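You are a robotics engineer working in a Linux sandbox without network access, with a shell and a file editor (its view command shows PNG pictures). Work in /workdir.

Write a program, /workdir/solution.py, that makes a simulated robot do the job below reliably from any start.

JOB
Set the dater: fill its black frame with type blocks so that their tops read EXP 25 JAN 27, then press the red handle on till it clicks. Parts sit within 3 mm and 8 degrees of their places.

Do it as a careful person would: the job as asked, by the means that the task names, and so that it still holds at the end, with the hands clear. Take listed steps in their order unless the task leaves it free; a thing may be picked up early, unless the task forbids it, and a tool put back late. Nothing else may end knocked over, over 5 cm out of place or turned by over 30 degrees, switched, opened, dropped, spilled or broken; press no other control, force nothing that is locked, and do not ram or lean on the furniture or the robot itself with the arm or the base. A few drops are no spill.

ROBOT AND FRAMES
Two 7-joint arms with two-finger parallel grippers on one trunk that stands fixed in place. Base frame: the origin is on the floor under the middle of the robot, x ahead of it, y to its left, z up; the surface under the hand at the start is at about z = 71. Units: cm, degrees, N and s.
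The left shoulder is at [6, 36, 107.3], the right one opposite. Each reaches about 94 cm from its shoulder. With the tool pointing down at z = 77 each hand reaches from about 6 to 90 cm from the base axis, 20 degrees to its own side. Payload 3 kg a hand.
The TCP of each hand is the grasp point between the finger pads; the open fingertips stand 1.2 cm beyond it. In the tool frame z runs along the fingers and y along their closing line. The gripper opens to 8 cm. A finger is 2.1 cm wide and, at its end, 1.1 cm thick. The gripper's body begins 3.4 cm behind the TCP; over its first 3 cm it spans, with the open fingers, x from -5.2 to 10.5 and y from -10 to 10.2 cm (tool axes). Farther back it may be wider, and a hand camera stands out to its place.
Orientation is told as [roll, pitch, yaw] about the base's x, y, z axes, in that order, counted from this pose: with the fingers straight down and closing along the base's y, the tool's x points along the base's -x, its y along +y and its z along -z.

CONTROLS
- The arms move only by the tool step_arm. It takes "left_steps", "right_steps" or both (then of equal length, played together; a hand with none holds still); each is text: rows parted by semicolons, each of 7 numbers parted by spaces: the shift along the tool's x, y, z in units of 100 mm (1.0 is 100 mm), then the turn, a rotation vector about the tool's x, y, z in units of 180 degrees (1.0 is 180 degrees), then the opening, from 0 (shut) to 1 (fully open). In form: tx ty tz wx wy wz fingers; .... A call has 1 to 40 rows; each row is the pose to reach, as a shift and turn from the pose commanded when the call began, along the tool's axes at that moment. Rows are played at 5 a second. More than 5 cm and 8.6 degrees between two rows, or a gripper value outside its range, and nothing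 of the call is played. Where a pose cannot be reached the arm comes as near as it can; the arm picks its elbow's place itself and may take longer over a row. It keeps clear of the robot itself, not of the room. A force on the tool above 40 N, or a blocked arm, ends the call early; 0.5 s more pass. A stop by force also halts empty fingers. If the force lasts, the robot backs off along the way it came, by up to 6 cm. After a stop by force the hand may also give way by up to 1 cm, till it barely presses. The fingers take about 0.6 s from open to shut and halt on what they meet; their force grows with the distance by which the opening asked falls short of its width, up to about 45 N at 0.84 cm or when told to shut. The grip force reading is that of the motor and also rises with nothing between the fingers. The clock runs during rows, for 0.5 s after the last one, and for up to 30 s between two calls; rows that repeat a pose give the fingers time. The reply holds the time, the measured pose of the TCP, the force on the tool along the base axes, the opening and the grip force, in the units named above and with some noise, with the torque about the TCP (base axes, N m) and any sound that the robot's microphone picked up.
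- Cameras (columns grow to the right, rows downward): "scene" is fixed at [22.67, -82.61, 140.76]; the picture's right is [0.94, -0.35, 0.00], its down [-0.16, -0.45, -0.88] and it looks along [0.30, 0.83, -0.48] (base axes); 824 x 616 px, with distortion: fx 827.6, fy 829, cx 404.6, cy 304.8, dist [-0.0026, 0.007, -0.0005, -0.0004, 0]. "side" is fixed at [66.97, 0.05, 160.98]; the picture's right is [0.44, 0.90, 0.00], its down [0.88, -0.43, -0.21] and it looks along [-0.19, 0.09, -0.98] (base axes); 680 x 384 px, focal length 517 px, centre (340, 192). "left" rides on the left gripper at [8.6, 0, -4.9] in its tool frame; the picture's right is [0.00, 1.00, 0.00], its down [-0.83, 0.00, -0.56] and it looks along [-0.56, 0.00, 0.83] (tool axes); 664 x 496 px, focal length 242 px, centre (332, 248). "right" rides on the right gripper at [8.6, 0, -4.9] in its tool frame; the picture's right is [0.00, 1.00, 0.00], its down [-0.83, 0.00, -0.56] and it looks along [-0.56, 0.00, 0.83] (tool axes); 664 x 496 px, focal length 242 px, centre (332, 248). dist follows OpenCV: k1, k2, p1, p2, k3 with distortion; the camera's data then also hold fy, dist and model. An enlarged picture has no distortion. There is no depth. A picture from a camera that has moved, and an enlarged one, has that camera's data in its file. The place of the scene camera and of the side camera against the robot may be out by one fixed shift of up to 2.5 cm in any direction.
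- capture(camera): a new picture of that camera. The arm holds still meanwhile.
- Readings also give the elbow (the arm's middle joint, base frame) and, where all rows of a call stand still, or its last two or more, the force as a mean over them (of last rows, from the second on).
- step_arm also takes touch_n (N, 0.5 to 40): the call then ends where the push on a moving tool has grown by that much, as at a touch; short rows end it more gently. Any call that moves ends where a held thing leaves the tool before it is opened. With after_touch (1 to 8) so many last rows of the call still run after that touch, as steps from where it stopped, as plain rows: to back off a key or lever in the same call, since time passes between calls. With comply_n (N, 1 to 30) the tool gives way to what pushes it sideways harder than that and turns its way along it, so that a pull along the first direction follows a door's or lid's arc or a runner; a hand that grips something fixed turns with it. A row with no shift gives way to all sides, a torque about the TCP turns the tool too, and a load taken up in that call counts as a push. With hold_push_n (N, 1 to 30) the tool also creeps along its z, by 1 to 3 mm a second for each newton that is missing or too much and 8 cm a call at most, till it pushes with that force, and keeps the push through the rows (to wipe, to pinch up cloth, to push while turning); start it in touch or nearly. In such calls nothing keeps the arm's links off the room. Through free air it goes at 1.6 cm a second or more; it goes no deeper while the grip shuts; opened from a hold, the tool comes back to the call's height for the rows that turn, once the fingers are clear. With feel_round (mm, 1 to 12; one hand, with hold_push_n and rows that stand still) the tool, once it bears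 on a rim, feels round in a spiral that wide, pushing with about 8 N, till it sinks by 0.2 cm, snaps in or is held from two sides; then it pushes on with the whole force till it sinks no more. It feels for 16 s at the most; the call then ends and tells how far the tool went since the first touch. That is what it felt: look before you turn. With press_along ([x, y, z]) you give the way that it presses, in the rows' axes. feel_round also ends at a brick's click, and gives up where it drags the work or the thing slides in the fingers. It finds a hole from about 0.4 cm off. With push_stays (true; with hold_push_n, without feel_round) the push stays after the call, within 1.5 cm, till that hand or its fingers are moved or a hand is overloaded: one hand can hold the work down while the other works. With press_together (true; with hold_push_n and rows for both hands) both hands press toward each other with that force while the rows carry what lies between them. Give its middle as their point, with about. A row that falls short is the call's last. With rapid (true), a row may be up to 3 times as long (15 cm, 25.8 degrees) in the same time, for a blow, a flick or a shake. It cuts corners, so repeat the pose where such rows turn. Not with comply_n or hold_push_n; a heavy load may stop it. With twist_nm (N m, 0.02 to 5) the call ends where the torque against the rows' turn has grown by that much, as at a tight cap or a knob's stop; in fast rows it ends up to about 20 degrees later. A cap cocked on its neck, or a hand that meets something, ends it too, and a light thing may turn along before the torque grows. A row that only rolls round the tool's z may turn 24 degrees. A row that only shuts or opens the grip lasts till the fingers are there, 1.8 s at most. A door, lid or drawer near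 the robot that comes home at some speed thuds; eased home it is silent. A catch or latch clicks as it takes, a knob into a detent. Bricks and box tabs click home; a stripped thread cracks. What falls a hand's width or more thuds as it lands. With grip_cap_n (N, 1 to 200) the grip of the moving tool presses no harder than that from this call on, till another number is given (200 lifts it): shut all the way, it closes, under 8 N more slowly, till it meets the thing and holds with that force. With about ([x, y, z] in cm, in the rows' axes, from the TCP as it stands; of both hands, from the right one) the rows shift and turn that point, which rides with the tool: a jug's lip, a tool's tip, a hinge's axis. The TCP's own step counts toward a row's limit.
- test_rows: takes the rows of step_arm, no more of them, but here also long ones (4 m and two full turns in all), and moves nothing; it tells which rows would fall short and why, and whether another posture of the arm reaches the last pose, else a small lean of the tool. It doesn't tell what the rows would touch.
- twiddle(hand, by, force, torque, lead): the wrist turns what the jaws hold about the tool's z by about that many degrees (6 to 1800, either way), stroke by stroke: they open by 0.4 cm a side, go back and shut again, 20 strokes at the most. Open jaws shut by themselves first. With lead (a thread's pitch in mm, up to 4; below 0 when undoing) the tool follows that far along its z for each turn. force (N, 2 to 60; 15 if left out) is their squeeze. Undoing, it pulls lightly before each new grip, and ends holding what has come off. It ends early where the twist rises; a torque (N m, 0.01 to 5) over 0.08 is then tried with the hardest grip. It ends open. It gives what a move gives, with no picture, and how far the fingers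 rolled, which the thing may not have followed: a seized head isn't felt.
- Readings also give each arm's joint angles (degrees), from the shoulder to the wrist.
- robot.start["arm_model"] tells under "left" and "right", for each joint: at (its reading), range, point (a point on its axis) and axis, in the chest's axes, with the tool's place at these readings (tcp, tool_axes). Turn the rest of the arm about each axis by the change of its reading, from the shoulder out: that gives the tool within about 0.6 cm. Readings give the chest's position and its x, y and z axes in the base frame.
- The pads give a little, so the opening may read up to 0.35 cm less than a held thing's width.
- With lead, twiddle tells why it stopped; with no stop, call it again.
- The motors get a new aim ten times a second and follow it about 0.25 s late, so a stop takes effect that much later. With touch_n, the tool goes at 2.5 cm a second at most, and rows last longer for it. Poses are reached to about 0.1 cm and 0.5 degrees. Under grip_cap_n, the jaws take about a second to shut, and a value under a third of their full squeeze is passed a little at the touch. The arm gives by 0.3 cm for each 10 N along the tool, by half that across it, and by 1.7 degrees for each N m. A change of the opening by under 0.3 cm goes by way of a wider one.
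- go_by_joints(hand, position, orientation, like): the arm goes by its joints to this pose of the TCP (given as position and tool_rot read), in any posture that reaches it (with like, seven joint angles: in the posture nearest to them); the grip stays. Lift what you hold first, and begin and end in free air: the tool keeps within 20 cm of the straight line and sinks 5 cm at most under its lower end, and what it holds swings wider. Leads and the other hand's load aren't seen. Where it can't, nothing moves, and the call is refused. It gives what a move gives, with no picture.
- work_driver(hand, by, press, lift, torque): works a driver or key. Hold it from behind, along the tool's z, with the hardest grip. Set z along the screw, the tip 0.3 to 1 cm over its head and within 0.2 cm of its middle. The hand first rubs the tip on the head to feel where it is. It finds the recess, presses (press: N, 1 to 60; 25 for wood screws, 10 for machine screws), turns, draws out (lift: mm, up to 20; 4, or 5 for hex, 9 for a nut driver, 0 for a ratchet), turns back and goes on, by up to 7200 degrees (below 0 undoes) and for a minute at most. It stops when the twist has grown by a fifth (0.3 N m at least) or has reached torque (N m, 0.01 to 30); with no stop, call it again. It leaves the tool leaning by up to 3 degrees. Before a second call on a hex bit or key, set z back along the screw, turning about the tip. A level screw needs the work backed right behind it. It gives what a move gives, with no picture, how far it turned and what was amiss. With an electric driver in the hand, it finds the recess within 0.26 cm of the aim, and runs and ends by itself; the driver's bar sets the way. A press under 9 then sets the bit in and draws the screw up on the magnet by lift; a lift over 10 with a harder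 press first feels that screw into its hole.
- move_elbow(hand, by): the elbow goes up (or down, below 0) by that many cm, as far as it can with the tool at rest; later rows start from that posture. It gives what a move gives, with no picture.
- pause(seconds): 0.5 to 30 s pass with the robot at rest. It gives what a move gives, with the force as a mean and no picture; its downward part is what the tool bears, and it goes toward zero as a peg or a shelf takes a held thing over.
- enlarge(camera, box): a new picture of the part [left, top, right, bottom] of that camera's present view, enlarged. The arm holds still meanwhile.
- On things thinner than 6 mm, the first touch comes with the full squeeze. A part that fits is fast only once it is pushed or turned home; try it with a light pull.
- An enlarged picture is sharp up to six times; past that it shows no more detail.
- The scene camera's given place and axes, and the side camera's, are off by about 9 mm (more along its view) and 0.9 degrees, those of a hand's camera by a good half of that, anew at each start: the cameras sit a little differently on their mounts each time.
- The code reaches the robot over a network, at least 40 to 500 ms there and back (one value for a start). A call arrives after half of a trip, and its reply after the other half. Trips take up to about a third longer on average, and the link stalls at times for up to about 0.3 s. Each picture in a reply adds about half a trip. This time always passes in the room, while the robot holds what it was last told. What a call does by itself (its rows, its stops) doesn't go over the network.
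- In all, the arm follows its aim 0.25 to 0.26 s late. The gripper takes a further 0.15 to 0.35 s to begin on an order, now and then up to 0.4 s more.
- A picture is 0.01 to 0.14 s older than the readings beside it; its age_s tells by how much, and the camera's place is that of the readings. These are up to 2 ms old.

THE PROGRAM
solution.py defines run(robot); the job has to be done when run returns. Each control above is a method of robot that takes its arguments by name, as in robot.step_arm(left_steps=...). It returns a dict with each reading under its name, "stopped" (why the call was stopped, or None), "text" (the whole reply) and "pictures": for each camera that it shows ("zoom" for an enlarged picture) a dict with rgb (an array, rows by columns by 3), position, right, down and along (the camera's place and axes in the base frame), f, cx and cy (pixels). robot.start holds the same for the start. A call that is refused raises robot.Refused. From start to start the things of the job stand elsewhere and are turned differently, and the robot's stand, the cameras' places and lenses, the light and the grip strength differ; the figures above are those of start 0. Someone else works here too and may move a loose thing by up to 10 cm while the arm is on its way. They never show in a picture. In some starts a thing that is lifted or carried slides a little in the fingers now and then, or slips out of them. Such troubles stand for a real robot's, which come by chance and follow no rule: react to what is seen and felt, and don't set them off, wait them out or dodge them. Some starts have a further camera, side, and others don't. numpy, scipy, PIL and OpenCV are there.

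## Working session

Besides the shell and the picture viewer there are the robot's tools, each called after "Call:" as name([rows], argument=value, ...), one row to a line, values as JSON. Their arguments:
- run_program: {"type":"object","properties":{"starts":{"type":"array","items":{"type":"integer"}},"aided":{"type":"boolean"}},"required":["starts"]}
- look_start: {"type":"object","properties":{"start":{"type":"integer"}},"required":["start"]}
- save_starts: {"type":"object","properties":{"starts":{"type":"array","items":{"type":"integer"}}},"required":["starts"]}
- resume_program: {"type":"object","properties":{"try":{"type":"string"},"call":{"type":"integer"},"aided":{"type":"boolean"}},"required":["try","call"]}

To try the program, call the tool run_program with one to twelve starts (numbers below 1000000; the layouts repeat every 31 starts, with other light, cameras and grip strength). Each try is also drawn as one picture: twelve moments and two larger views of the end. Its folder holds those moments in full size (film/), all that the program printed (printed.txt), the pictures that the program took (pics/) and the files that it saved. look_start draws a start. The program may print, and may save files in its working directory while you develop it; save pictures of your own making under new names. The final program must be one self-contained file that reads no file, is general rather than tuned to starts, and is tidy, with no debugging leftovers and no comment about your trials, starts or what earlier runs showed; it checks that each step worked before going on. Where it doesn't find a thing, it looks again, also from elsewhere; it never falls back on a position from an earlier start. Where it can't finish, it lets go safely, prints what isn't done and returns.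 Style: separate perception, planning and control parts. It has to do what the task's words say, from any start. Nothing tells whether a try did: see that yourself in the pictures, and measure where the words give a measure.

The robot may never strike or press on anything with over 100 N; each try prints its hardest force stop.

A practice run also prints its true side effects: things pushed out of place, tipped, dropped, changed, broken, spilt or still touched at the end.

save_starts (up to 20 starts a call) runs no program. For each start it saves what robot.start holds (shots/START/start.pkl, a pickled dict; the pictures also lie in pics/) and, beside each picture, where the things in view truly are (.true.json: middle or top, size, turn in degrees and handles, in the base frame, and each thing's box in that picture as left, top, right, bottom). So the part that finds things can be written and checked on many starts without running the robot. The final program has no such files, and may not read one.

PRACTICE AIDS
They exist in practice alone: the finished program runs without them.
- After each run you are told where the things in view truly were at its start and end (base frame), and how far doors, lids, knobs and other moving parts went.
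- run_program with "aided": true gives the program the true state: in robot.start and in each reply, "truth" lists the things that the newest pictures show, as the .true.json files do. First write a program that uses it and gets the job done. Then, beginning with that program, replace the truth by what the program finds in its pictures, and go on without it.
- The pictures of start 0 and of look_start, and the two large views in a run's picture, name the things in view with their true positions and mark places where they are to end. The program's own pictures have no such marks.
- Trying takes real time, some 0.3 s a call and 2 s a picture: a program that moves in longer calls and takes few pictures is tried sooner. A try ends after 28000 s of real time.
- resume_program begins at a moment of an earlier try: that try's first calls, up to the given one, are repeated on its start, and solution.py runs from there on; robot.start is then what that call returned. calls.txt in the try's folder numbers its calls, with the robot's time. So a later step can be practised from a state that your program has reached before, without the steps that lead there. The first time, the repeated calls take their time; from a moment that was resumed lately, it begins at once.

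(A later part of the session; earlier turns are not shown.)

```bash
cd /workdir; ls; ls src dev; wc -l src/*; cat src/a_geo.py src/b_things.py
```

```text
dev
pics
runs
shots
solution.py
src
start0
dev:
G.pkl
ba.pkl
build.py
col0.py
col1.py
collect.py
exp_base.py
layouts.py
m_scene.png
m_side.png
mkglyph.py
mont.py
poly.py
reach.py
rect.py
rectified.pkl
sheet.py
sight0.pkl
sight10.pkl
sight11.pkl
sight15.pkl
sight2.pkl
sight20.pkl
sight7.pkl
sight9.pkl
sol.py
summ.py
t1.png
t2.png
t_avg.py
t_ba.py
t_dbg.py
t_labels.py
t_lie.py
t_miss.py
t_plan.py
t_shapes.py
t_single.py
t_size.py
tile.py

src:
a_geo.py
b_things.py
c_labels.py
d_shapes.py
e_scene.py
f_plan.py
glyphs.txt
   95 src/a_geo.py
   62 src/b_things.py
  263 src/c_labels.py
  153 src/d_shapes.py
  100 src/e_scene.py
  352 src/f_plan.py
   43 src/glyphs.txt
 1068 total
"""Set the dater: fill its frame with EXP 25 JAN 27, then press the handle on.

Units are cm, degrees and N. A pose is a 4 x 4 matrix in the base frame.
"""
from dataclasses import dataclass
from functools import lru_cache
from itertools import product

import cv2
import numpy as np
from scipy import ndimage
from scipy.optimize import least_squares
from scipy.spatial.transform import Rotation

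# ======================================================================================
# Geometry
# ======================================================================================

UP = np.array([0.0, 0.0, 1.0])
TOOL_DOWN = np.diag([-1.0, 1.0, -1.0])


def turn(vector):
    """The rotation matrix of a rotation vector."""
    return Rotation.from_rotvec(vector, degrees=True).as_matrix()


def turn_vector(rot):
    return Rotation.from_matrix(rot).as_rotvec(degrees=True)


def make_pose(rot=np.eye(3), position=(0, 0, 0)):
    pose = np.eye(4)
    pose[:3, :3], pose[:3, 3] = rot, position
    return pose


def level_pose(position, yaw):
    return make_pose(turn(UP * yaw), position)


def small_pose(six):
    """The pose of a shift and a rotation vector."""
    return make_pose(turn(six[3:]), six[:3])


def shifted(pose, shift):
    return make_pose(pose[:3, :3], pose[:3, 3] + shift)


def place_points(pose, points):
    return np.asarray(points, float) @ pose[:3, :3].T + pose[:3, 3]


def unit(vector):
    return vector / np.maximum(np.linalg.norm(vector, axis=-1, keepdims=True), 1e-9)


def wrap(angle):
    return (angle + 180.0) % 360.0 - 180.0


def heading(vector):
    return np.degrees(np.arctan2(vector[..., 1], vector[..., 0]))


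def direction(yaw):
    return turn(UP * yaw)[:, 0]


def tilt_of(pose):
    return np.degrees(np.arccos(np.clip(pose[..., 2, 2], -1, 1)))


def distance(a, b):
    return np.linalg.norm(a[:3, 3] - b[:3, 3])


def angle_between(a, b):
    return np.linalg.norm(turn_vector(a[:3, :3].T @ b[:3, :3]))


def yaw_and_lean(rot):
    """Splits a rotation into a turn about the vertical and a lean after it."""
    lean = unit(np.cross(UP, rot[:, 2])) * tilt_of(rot)
    return heading((turn(-lean) @ rot)[:, 0]), lean


def tool_pose(position, yaw, lean=(0, 0, 0)):
    return make_pose(turn(lean) @ turn(UP * yaw) @ TOOL_DOWN, position)


def box_corners(low, high):
    return np.array(list(product(*zip(low, high))), float)


# ======================================================================================
# The parts. A pose is that of the middle of the top face: x along the text, z up.
# ======================================================================================

TABLE_GUESS = 71.0
BLOCK_DEPTH, BLOCK_HEIGHT, BLOCK_BODY = 2.2, 3.0, 2.2
BAR_Y, BAR_THICKNESS = -0.75, 0.186

FRAME_SIZE = (14.44, 3.41, 0.9)
FRAME_TOP = 2.5  # over the table
REST_SIZE = (17.3, 5.9, 1.6)
DIVIDERS = np.array([-3.6, -1.8, 0.0, 3.2, 5.0])
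POCKETS = (("EXP", -5.2), ("2", -2.7), ("5", -0.9), ("JAN", 1.6), ("2", 4.1), ("7", 5.9))
SEATED_BLOCK = 1.1  # the top of a seated block over the frame's top

HANDLE_SIZE = (14.47, 3.33, 1.6)
KNOB_RADIUS, KNOB_HEIGHT = 1.45, 4.0
SEATED_HANDLE = 1.6  # the red top of the seated handle over the frame's top

# The outlines of the type on the blocks' tops, in tenths of a millimetre.
#GLYPHS#


def block_width(text):
    return 2.8 if len(text) > 1 else 1.4


def bar_length(width):
    return 2.02 if width > 2 else 1.02


HANDLE = "handle"


@dataclass(eq=False)
class Part:
    """A type block, named by its text, or the handle, where it is believed to be."""

    name: str
    pose: np.ndarray
    resolution: float = 0.0  # of the picture that the pose comes from
    seated: bool = False

    def solids(self):
        """The corners of the boxes that it is made of, in its own axes."""
        if self.name == HANDLE:
            radius = KNOB_RADIUS
            return [slab(HANDLE_SIZE),
                    box_corners((-radius, -radius, 0), (radius, radius, KNOB_HEIGHT))]
        width = block_width(self.name)
        return [slab((width, BLOCK_DEPTH, BLOCK_BODY)),
                slab((width - 0.4, BLOCK_DEPTH - 0.6, BLOCK_HEIGHT))]

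    def corners(self):
        return np.vstack(self.solids())


def slab(size):
    """The corners of a box that hangs from the middle of its top face."""
    return box_corners((-size[0] / 2, -size[1] / 2, -size[2]), (size[0] / 2, size[1] / 2, 0))
```

```bash
cd /workdir; cat src/c_labels.py
```

```text
# ======================================================================================
# Perception
# ======================================================================================


class Mount:
    """How a hand camera truly sits, as against the place that its pictures tell."""

    def __init__(self):
        self.error = np.eye(4)
        self.doubt = np.inf  # in cm


class View:
    """One picture of a hand camera."""

    def __init__(self, picture, mount):
        self.rgb = np.asarray(picture["rgb"], np.float32)
        self.mount = mount
        axes = np.column_stack([picture["right"], picture["down"], picture["along"]])
        self.told = make_pose(Rotation.from_matrix(axes).as_matrix(), picture["position"])
        self.f = float(picture["f"])
        self.centre = np.array([picture["cx"], picture["cy"]], float) - 0.5
        self.size = np.array(self.rgb.shape[1::-1])

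    @property
    def pose(self):
        return self.told @ self.mount.error

    def project(self, points):
        pose = self.pose
        local = (np.asarray(points) - pose[:3, 3]) @ pose[:3, :3]
        return self.f * local[..., :2] / np.maximum(local[..., 2:], 1e-3) + self.centre

    def holds(self, pixels, margin=0):
        return np.all((pixels >= margin) & (pixels <= self.size - 1 - margin), axis=-1)

    def on_plane(self, pixels, height):
        """The points at this height that these pixels show."""
        pose = self.pose
        flat = (np.asarray(pixels, float) - self.centre) / self.f
        rays = flat @ pose[:3, :2].T + pose[:3, 2]
        return pose[:3, 3] + rays * (height - pose[2, 3]) / np.minimum(rays[..., 2:], -1e-3)

    def redness(self):
        red, green, blue = cv2.split(cv2.GaussianBlur(self.rgb, (0, 0), 0.7))
        return (red - 2 * green + blue) / (red + green + blue + 30)

    def brownness(self):
        red, _, blue = cv2.split(cv2.GaussianBlur(self.rgb, (0, 0), 0.7))
        return (red - blue) / (red + blue + 30)


def sample(image, pixels):
    pixels = np.asarray(pixels, np.float32)
    return cv2.remap(image, pixels, None, cv2.INTER_LINEAR, borderMode=cv2.BORDER_REPLICATE)


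def through(homography, points):
    mapped = points @ homography[:, :2].T + homography[:, 2]
    return mapped[..., :2] / mapped[..., 2:]


def standardised(rows):
    return unit(rows - rows.mean(axis=-1, keepdims=True))


# ---- Type blocks ---------------------------------------------------------------------

PIXELS_PER_GRAIN = 6


@dataclass
class Sighting:
    """A block's top in one picture: its text and the pixels of its key points."""

    view: View
    text: str
    pixels: np.ndarray
    weights: np.ndarray
    misfit: float

    def residuals(self, pose):
        """How badly this pose of the block explains the sighting, in standard errors."""
        seen = self.view.project(place_points(pose, key_points(self.text)))
        return self.weights @ (seen - self.pixels).ravel()

    @property
    def resolution(self):
        """Pixels to the cm, in the direction that has the fewest."""
        points = key_points(self.text)[:, :2]
        linear = np.linalg.lstsq(points - points.mean(0), self.pixels, rcond=None)[0]
        return np.linalg.svd(linear)[1][-1]


def key_points(text):
    x = bar_length(block_width(text)) / 2
    return np.array([[-x, 0.9, 0], [x, 0.9, 0], [x, -0.85, 0], [-x, -0.85, 0]])


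@lru_cache(None)
def label_grid(width, step):
    x, y = int((width / 2 - 0.08) / step), int((BLOCK_DEPTH / 2 - 0.08) / step)
    return np.stack(np.meshgrid(np.arange(-x, x + 1), np.arange(-y, y + 1)), axis=-1) * step


@lru_cache(None)
def label_print(text, step, blur):
    """The type and the red bar on the label's grid, each from 0 to 1."""
    half = bar_length(block_width(text)) / 2
    low, high = BAR_Y - BAR_THICKNESS / 2, BAR_Y + BAR_THICKNESS / 2
    bar = [np.array([[-half, low], [half, low], [half, high], [-half, high]])]
    glyph = [np.array([pair.split(",") for pair in outline.split()], float) / 100
             for outline in GLYPHS[text].split("/")]
    layers = []
    for outlines in (glyph, bar):
        canvas = np.zeros((800, 800), np.uint8)
        cv2.fillPoly(canvas, [np.int32(np.round((line * 200 + 400) * 16)) for line in outlines],
                     1, shift=4)
        soft = cv2.GaussianBlur(np.float32(canvas), (0, 0), blur * 200)
        layers.append(sample(soft, label_grid(block_width(text), step) * 200 + 400))
    return layers


@lru_cache(None)
def slant_trials(width):
    """Maps from a label to the axes of its bar, for all the slants it may be seen at."""
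    maps = np.array([[[1, ratio * shear, -BAR_Y * ratio * shear],
                      [0, ratio, -BAR_Y * ratio], [0, 0, 1]]
                     for ratio in np.geomspace(0.33, 2.7, 19)
                     for shear in np.linspace(-1.3, 1.3, 23)])
    points = label_grid(width, 0.1).reshape(-1, 2)
    return maps, np.array([through(each, points) for each in maps])


def red_bars(view):
    """The middle and the length, as a vector, of each narrow red patch."""
    redness = view.redness()
    redness -= np.clip(np.median(redness), -0.03, 0.03)
    bars = []
    for level in (0.12, 0.06, 0.22):
        _, patches, stats, middles = cv2.connectedComponentsWithStats(np.uint8(redness > level))
        areas = stats[:, cv2.CC_STAT_AREA]
        for index in [i for i in np.argsort(-areas) if i > 0 and 12 <= areas[i] < 12000][:30]:
            spread, axes = np.linalg.eigh(np.cov(np.nonzero(patches == index)[::-1]))
            span, middle = axes[:, 1] * np.sqrt(12 * spread[1]), middles[index]
            length = np.linalg.norm(span)
            known = any(np.linalg.norm(middle - other) < 0.1 * length
                        and abs(np.linalg.norm(reach) / length - 1) < 0.1 for other, reach in bars)
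            if spread[1] > 2.5 * spread[0] and not known:
                bars.append((middle, span))
    return bars


def smoothed(grey, homography, blur):
    """The picture, blurred by about that many cm of the label."""
    scale = np.sqrt(abs(np.linalg.det(homography[:2, :2]))) / abs(homography[2, 2])
    return cv2.GaussianBlur(grey, (0, 0), float(np.clip(scale * blur, 0.3, 12)))


def guess_labels(grey, middle, span):
    """The likeliest texts above a red bar, each with a rough map into the picture."""
    best = {}
    for width, sign in product((1.4, 2.8), (1, -1)):
        x = sign * span / bar_length(width)
        bar_axes = np.array([[x[0], x[1], middle[0]], [x[1], -x[0], middle[1]], [0, 0, 1]])
        maps, points = slant_trials(width)
        seen = standardised(sample(smoothed(grey, bar_axes, 0.05), through(bar_axes, points)))
        for text in (text for text in GLYPHS if block_width(text) == width):
            scores = seen @ standardised(-sum(label_print(text, 0.1, 0.07)).ravel())
            if scores.max() > best.get(text, (0.55,))[0]:
                best[text] = scores.max(), bar_axes @ maps[scores.argmax()]
    ranked = sorted(best, key=lambda text: -best[text][0])
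    return [(text, best[text][1]) for text in ranked[:3]]


def align_label(grey, text, homography, step, blur, freedoms):
    """Fits the print to the picture, allowing for uneven light and for blur.

    Returns the map from label to picture, the share of the contrast left unexplained
    and the spread of the map's entries.
    """
    grid = label_grid(block_width(text), step)
    glyph, bar = label_print(text, step, blur)
    dy, dx = np.gradient(glyph + bar, step)
    (dxy, dxx), dyy = np.gradient(dx, step), np.gradient(dy, step, axis=0)
    x, y = grid[..., 0], grid[..., 1]
    radial = dx * x + dy * y
    light = [np.ones_like(x), x, y, x * x, x * y, y * y]
    paint = [glyph, bar, glyph * x, glyph * y, bar * x, dxx, dxy, dyy, np.hypot(dx, dy)]
    motion = [dx * x, dx * y, dx, dy * x, dy * y, dy, -radial * x, -radial * y][:freedoms]
    terms = np.stack(paint + light + motion, axis=-1).reshape(x.size, -1)
    solver = np.linalg.pinv(terms)
    image = smoothed(grey, homography, 0.8 * blur)
    for _ in range(12):
        seen = sample(image, through(homography, grid)).ravel()
        weights = solver @ seen
        if weights[0] > -3:
            return homography, np.inf, None
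        change = np.zeros(9)
        change[:freedoms] = weights[-freedoms:] / weights[0]
        size = np.abs(change).max()
        change *= min(1.0, 0.15 / max(size, 1e-9))
        homography = homography @ np.linalg.inv(np.eye(3) + change.reshape(3, 3))
        if size < 3e-4:
            break
    printed = terms[:, :len(paint)] @ weights[:len(paint)]
    noise = np.std(seen - terms @ weights)
    spread = solver[-freedoms:] * PIXELS_PER_GRAIN * noise / weights[0]
    return homography, noise / np.std(printed) + size, spread


def make_sighting(view, text, homography, misfit, spread):
    points = key_points(text)[:, :2]
    pixels = through(homography, points)
    nudged = [through(homography @ (np.eye(3) + nudge.reshape(3, 3)), points)
              for nudge in 1e-5 * np.eye(9)[:8]]
    errors = (np.array(nudged) - pixels).reshape(8, 8).T / 1e-5 @ spread
    covariance = errors @ errors.T + 0.3 ** 2 * np.tile(np.eye(2), (4, 4)) + 0.05 ** 2 * np.eye(8)
    return Sighting(view, text, pixels, np.linalg.inv(np.linalg.cholesky(covariance)), misfit)


def read_labels(view):
    """All the block tops that a picture shows."""
    grey = np.ascontiguousarray(view.rgb[..., 1])
    found = []
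    for middle, span in red_bars(view):
        if any(cv2.pointPolygonTest(np.float32(each.pixels), tuple(middle), True) > -2
               for each in found):
            continue
        trials = []
        for text, homography in guess_labels(grey, middle, span):
            homography, misfit, _ = align_label(grey, text, homography, 0.07, 0.09, 6)
            if misfit < 0.65:
                homography, misfit, spread = align_label(grey, text, homography, 0.03, 0.05, 8)
                if misfit < 0.25:
                    trials.append(make_sighting(view, text, homography, misfit, spread))
        best = min(trials, key=lambda each: each.misfit, default=None)
        if best and view.holds(best.pixels, 2).all():
            found.append(best)
    return found


def label_pose(sighting, likely_up=UP):
    """The pose of a block from one sighting of its top."""
    view, points = sighting.view, key_points(sighting.text)
    lens = np.array([[view.f, 0, view.centre[0]], [0, view.f, view.centre[1]], [0, 0, 1]])
    _, turns, shifts, _ = cv2.solvePnPGeneric(points, sighting.pixels, lens, None,
                                              flags=cv2.SOLVEPNP_IPPE)
    fits = []
    for rvec, shift in zip(turns, shifts):
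        start = view.pose @ make_pose(cv2.Rodrigues(rvec)[0], shift.ravel())

        def residuals(six):
            pose = start @ small_pose(six)
            lean = pose[:3, 2] - likely_up
            return np.r_[sighting.residuals(pose), 3 * lean / np.sqrt(lean @ lean + 0.03)]

        fit = least_squares(residuals, np.zeros(6), method="lm")
        fits.append((fit.cost, start @ small_pose(fit.x)))
    return min(fits, key=lambda fit: fit[0])[1]
```

```bash
cd /workdir; cat src/d_shapes.py src/e_scene.py
```

```text
# ---- Frame and handle ----------------------------------------------------------------


def plane_grid(middle, reach, step, height):
    """A level square of points; x grows along the columns, y along the rows."""
    ticks = np.arange(-reach, reach + step / 2, step)
    x, y = np.meshgrid(ticks + middle[0], ticks + middle[1])
    return np.stack([x, y, np.full_like(x, height)], axis=-1)


def find_oblong(view, inside, around, size, middle, reach, height):
    """The level oblong that best has the one look inside and the other around it."""
    step = 0.3
    grid = plane_grid(middle, reach + 9, step, height)
    pixels = view.project(grid)
    inside, around = (np.float32((np.clip(sample(look, pixels), 0, 1) - 0.5) * view.holds(pixels))
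                      for look in (inside, around))
    patch = plane_grid((0, 0), 9, step, 0)
    best = (-1.0, None)
    for yaw in range(0, 180, 3):
        beyond = (np.abs(patch @ turn(UP * yaw))[..., :2] - np.array(size[:2]) / 2).max(axis=-1)
        core, ring = np.float32(beyond < 0), np.float32((beyond > 0.2) & (beyond < 1.1))
        scores = (cv2.matchTemplate(inside, core / core.sum(), cv2.TM_CCORR)
                  + cv2.matchTemplate(around, ring / ring.sum(), cv2.TM_CCORR))
        if scores.max() > best[0]:
            row, column = np.add(np.unravel_index(scores.argmax(), scores.shape), len(patch) // 2)
            best = scores.max(), level_pose(grid[row, column], yaw)
    return best


def silhouette(view, pose, size):
    """Points along the outline of a box, in its own axes, and the edges' directions."""
    half = np.array(size) / 2
    eye = place_points(np.linalg.inv(pose), view.pose[:3, 3]) + UP * half[2]
    points, edges = [], []
    for axis, signs in product(range(3), product((1, -1), repeat=2)):
        across = [other for other in range(3) if other != axis]
        if np.count_nonzero(eye[across] * signs > half[across]) == 1:
            line = np.zeros((int(np.clip(size[axis] * 6, 6, 36)), 3))
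            line[:, axis] = np.linspace(0.2 - half[axis], half[axis] - 0.2, len(line))
            line[:, across] = half[across] * signs
            points.extend(line - UP * half[2])
            edges.extend([np.eye(3)[axis]] * len(line))
    return np.array(points), np.array(edges)


def fit_outline(view, look, pose, size, leeway, reaches):
    """Moves a box till its outline lies where the look drops off.

    leeway tells how far it may be off in each of its six freedoms. Returns the pose and
    the share of the outline that agrees.
    """
    start, six = pose, np.zeros(6)
    for reach in reaches:
        points, edges = silhouette(view, pose, size)
        pixels = view.project(place_points(pose, points))
        along = unit(view.project(place_points(pose, points + 0.1 * edges)) - pixels)
        normals = along[:, ::-1] * [1, -1]
        normals *= np.sign(np.sum(normals * (pixels - pixels.mean(axis=0)), axis=1))[:, None]
        scale = view.f / distance(view.pose, pose)
        offsets = np.arange(-reach * scale - 3, reach * scale + 3, 0.25)
        profiles = sample(look, pixels[:, None] + normals[:, None] * offsets[:, None])
        drop = -ndimage.gaussian_filter1d(np.clip(profiles, 0, 1), 5, axis=1, order=1)
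        found = offsets[drop.argmax(axis=1)]
        used = (drop.max(axis=1) > 0.012) & view.holds(pixels, 3)
        if used.sum() < 20:
            return pose, 0.0
        targets = pixels + normals * found[:, None]

        def misses(six):
            seen = view.project(place_points(start @ small_pose(six), points))
            return np.sum((seen - targets) * normals, axis=1)[used] / scale

        def residuals(six):
            miss = misses(six) / (0.02 + 0.15 * reach)
            return np.r_[np.sign(miss) * np.sqrt(np.log1p(miss ** 2)), six / leeway]

        six = least_squares(residuals, six).x
        pose = start @ small_pose(six)
    return pose, np.count_nonzero(np.abs(misses(six)) < 0.04 + 1.0 / scale) / len(points)


def spot_frame(view, middle, reach, table):
    """A score and a rough pose of the dark frame in its wooden rest."""
    brown = view.brownness()
    dark = 2.2 - 3.2 * view.rgb[..., 0] / np.percentile(view.rgb[..., 0], 70)
    return find_oblong(view, dark, 5 * brown, FRAME_SIZE, middle, reach, table + FRAME_TOP - 0.4)


def measure_frame(view, middle, table):
    """The frame's pose from a picture taken right above it, or None."""
    score, pose = spot_frame(view, middle, 4, table)
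    if score < 0.4:
        return None
    pose[2, 3] = table + FRAME_TOP
    leeway = np.array([3, 3, 0.05, 0.01, 0.01, 10])
    pose, agreed = fit_outline(view, 1 - 3.5 * view.brownness(), pose, FRAME_SIZE, leeway,
                               (0.45, 0.3, 0.15))
    if agreed < 0.6:
        return None
    x = np.arange(-6.5, 6.5, 0.02)
    strip = np.stack(np.broadcast_arrays(x, np.linspace(-0.7, 0.7, 15)[:, None], 0), axis=-1)
    colour = np.log(sample(view.rgb, view.project(place_points(pose, strip))).mean(axis=0) + 10)
    ridges = np.abs(ndimage.gaussian_filter1d(colour[:, 2], 3, order=2))
    drawn = np.abs(x[:, None] - DIVIDERS).min(axis=1) < 0.3
    flipped = ridges[drawn[::-1] & ~drawn].mean() > ridges[drawn & ~drawn[::-1]].mean()
    return pose @ level_pose((0, 0, 0), 180) if flipped else pose


def spot_handle(view, middle, reach, height):
    """A score and a rough pose of the red handle, its red top being at this height."""
    red = 5 * view.redness() - 0.1
    return find_oblong(view, red, 1 - red, HANDLE_SIZE, middle, reach, height - 0.3)


def measure_handle(view, guess, leeway):
    """The handle's pose, starting from a guess at it, or None."""
    look = 4 * view.redness()
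    best, most = None, 0.55
    for twist in (0, 12, -12, 25, -25):
        pose, agreed = fit_outline(view, look, guess @ level_pose((0, 0, 0), twist), HANDLE_SIZE,
                                   np.array(leeway), (1.5, 0.8, 0.4, 0.15))
        if agreed > most:
            best, most = pose, agreed
        if most > 0.7:
            break
    return best


# ---- The table -----------------------------------------------------------------------


def bare_table(view, grid, seeds):
    """Where on the grid the picture shows the plain surface that most seeds lie on."""
    pixels = view.project(grid)
    rgb = np.log(cv2.GaussianBlur(sample(view.rgb, pixels), (0, 0), 1.0) + 8)
    light = rgb.mean(axis=-1)
    tint = rgb - light[..., None]
    slope = np.hypot(*np.gradient(light, grid[0, 1, 0] - grid[0, 0, 0]))
    seen = view.holds(pixels, 3)
    smooth = seen & (slope < 0.11)
    grey = seeds & smooth & (np.linalg.norm(tint, axis=-1) < 0.2)
    if grey.sum() < 30:
        return np.zeros_like(seen)
    alike = seen & (np.linalg.norm(tint - np.median(tint[grey], axis=0), axis=-1) < 0.05)
    patches, _ = ndimage.label(ndimage.binary_opening(smooth & alike, iterations=2))
    votes = np.bincount(patches[grey], minlength=2)
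    table = patches == 1 + votes[1:].argmax()
    cells, nearest = ndimage.distance_transform_edt(~table, return_indices=True)
    shade = light - light[tuple(nearest)]
    return alike & (cells < 5) & (shade > -0.5) & (shade < 0.06)


# ---- What is known of the scene ------------------------------------------------------

WORK_MIDDLE, WORK_REACH, FLOOR_CELL = (65.0, 0.0), 45.0, 0.25


def calibrate(mount, sightings):
    """Finds how the camera sits from blocks seen in several poses; returns those blocks."""
    groups = []
    for sighting in sorted(sightings, key=lambda each: -each.resolution):
        pose = label_pose(sighting)
        for part, members in groups:
            if part.name == sighting.text and distance(part.pose, pose) < 2.5:
                members.append(sighting)
                break
        else:
            groups.append((Part(sighting.text, pose, sighting.resolution), [sighting]))
    groups = [(part, members) for part, members in groups
              if any(angle_between(each.view.told, members[0].view.told) > 15 for each in members)]

    def residuals(values):
        mount.error = small_pose(values[:6])
        misses = [values[:6] / 0.6]
        for (part, members), six in zip(groups, values[6:].reshape(-1, 6)):
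            pose = part.pose @ small_pose(six)
            misses.extend(each.residuals(pose) for each in members)
        return np.concatenate(misses)

    values = np.zeros(6 + 6 * len(groups))
    for loss, scale in (("soft_l1", 10.0), ("cauchy", 2.5)):
        fit = least_squares(residuals, values, loss=loss, f_scale=scale, x_scale="jac", max_nfev=40)
        values = fit.x
    mount.error = small_pose(values[:6])
    mount.doubt = np.sqrt(np.diag(np.linalg.pinv(fit.jac.T @ fit.jac))[:3].sum())
    for (part, _), six in zip(groups, values[6:].reshape(-1, 6)):
        part.pose = part.pose @ small_pose(six)
    return [part for part, _ in groups]


class Scene:
    """The table, the frame and the parts, as they were last seen."""

    def __init__(self):
        self.table = TABLE_GUESS
        self.frame = None
        self.handle = None
        self.blocks = []
        self.bare = np.zeros(self.floor_grid().shape[:2], bool)

    def floor_grid(self):
        return plane_grid(WORK_MIDDLE, WORK_REACH, FLOOR_CELL, self.table)

    def parts(self):
        return self.blocks + ([self.handle] if self.handle else [])

    def forget(self, part):
        if part is self.handle:
            self.handle = None
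        self.blocks = [block for block in self.blocks if block is not part]

    def note_blocks(self, sightings):
        """Takes in the sightings of one picture and returns the blocks they belong to."""
        seen = []
        for sighting in sightings:
            pose = label_pose(sighting)
            if tilt_of(pose) < 30 and sighting.resolution < 25:
                height = np.clip(pose[2, 3] - self.table, BLOCK_HEIGHT, BLOCK_HEIGHT + 0.6)
                pixel = sighting.view.project(pose[:3, 3])
                pose[:3, 3] = sighting.view.on_plane(pixel, self.table + height)
            alike = [block for block in self.blocks if block.name == sighting.text
                     and block not in seen and distance(block.pose, pose) < 2.0]
            block = min(alike, key=lambda each: distance(each.pose, pose), default=None)
            if block is None:
                block = Part(sighting.text, pose)
                self.blocks.append(block)
            if sighting.resolution > min(0.7 * block.resolution, 25):
                block.pose, block.resolution = pose, sighting.resolution
            seen.append(block)
        return seen

    def note_bare_table(self, views):
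        grid = self.floor_grid()
        seeds = np.zeros_like(self.bare)
        for pose in [part.pose for part in self.parts()] + [self.frame]:
            seeds |= np.linalg.norm(grid[..., :2] - pose[:2, 3], axis=-1) < 6
        self.bare = np.any([bare_table(view, grid, seeds) for view in views], axis=0)

    def seat(self, pocket=None):
        """The pose that the block of this pocket is to end in, or else the handle."""
        if pocket is None:
            return self.frame @ make_pose(position=(0, 0, SEATED_HANDLE))
        return self.frame @ make_pose(position=(POCKETS[pocket][1], 0, SEATED_BLOCK))

    def block_in(self, pocket):
        """The right block for this pocket, if it sits in it."""
        seat = self.seat(pocket)
        return next((block for block in self.blocks if block.name == POCKETS[pocket][0]
                     and distance(block.pose, seat) < 0.28
                     and angle_between(block.pose, seat) < 8), None)
```

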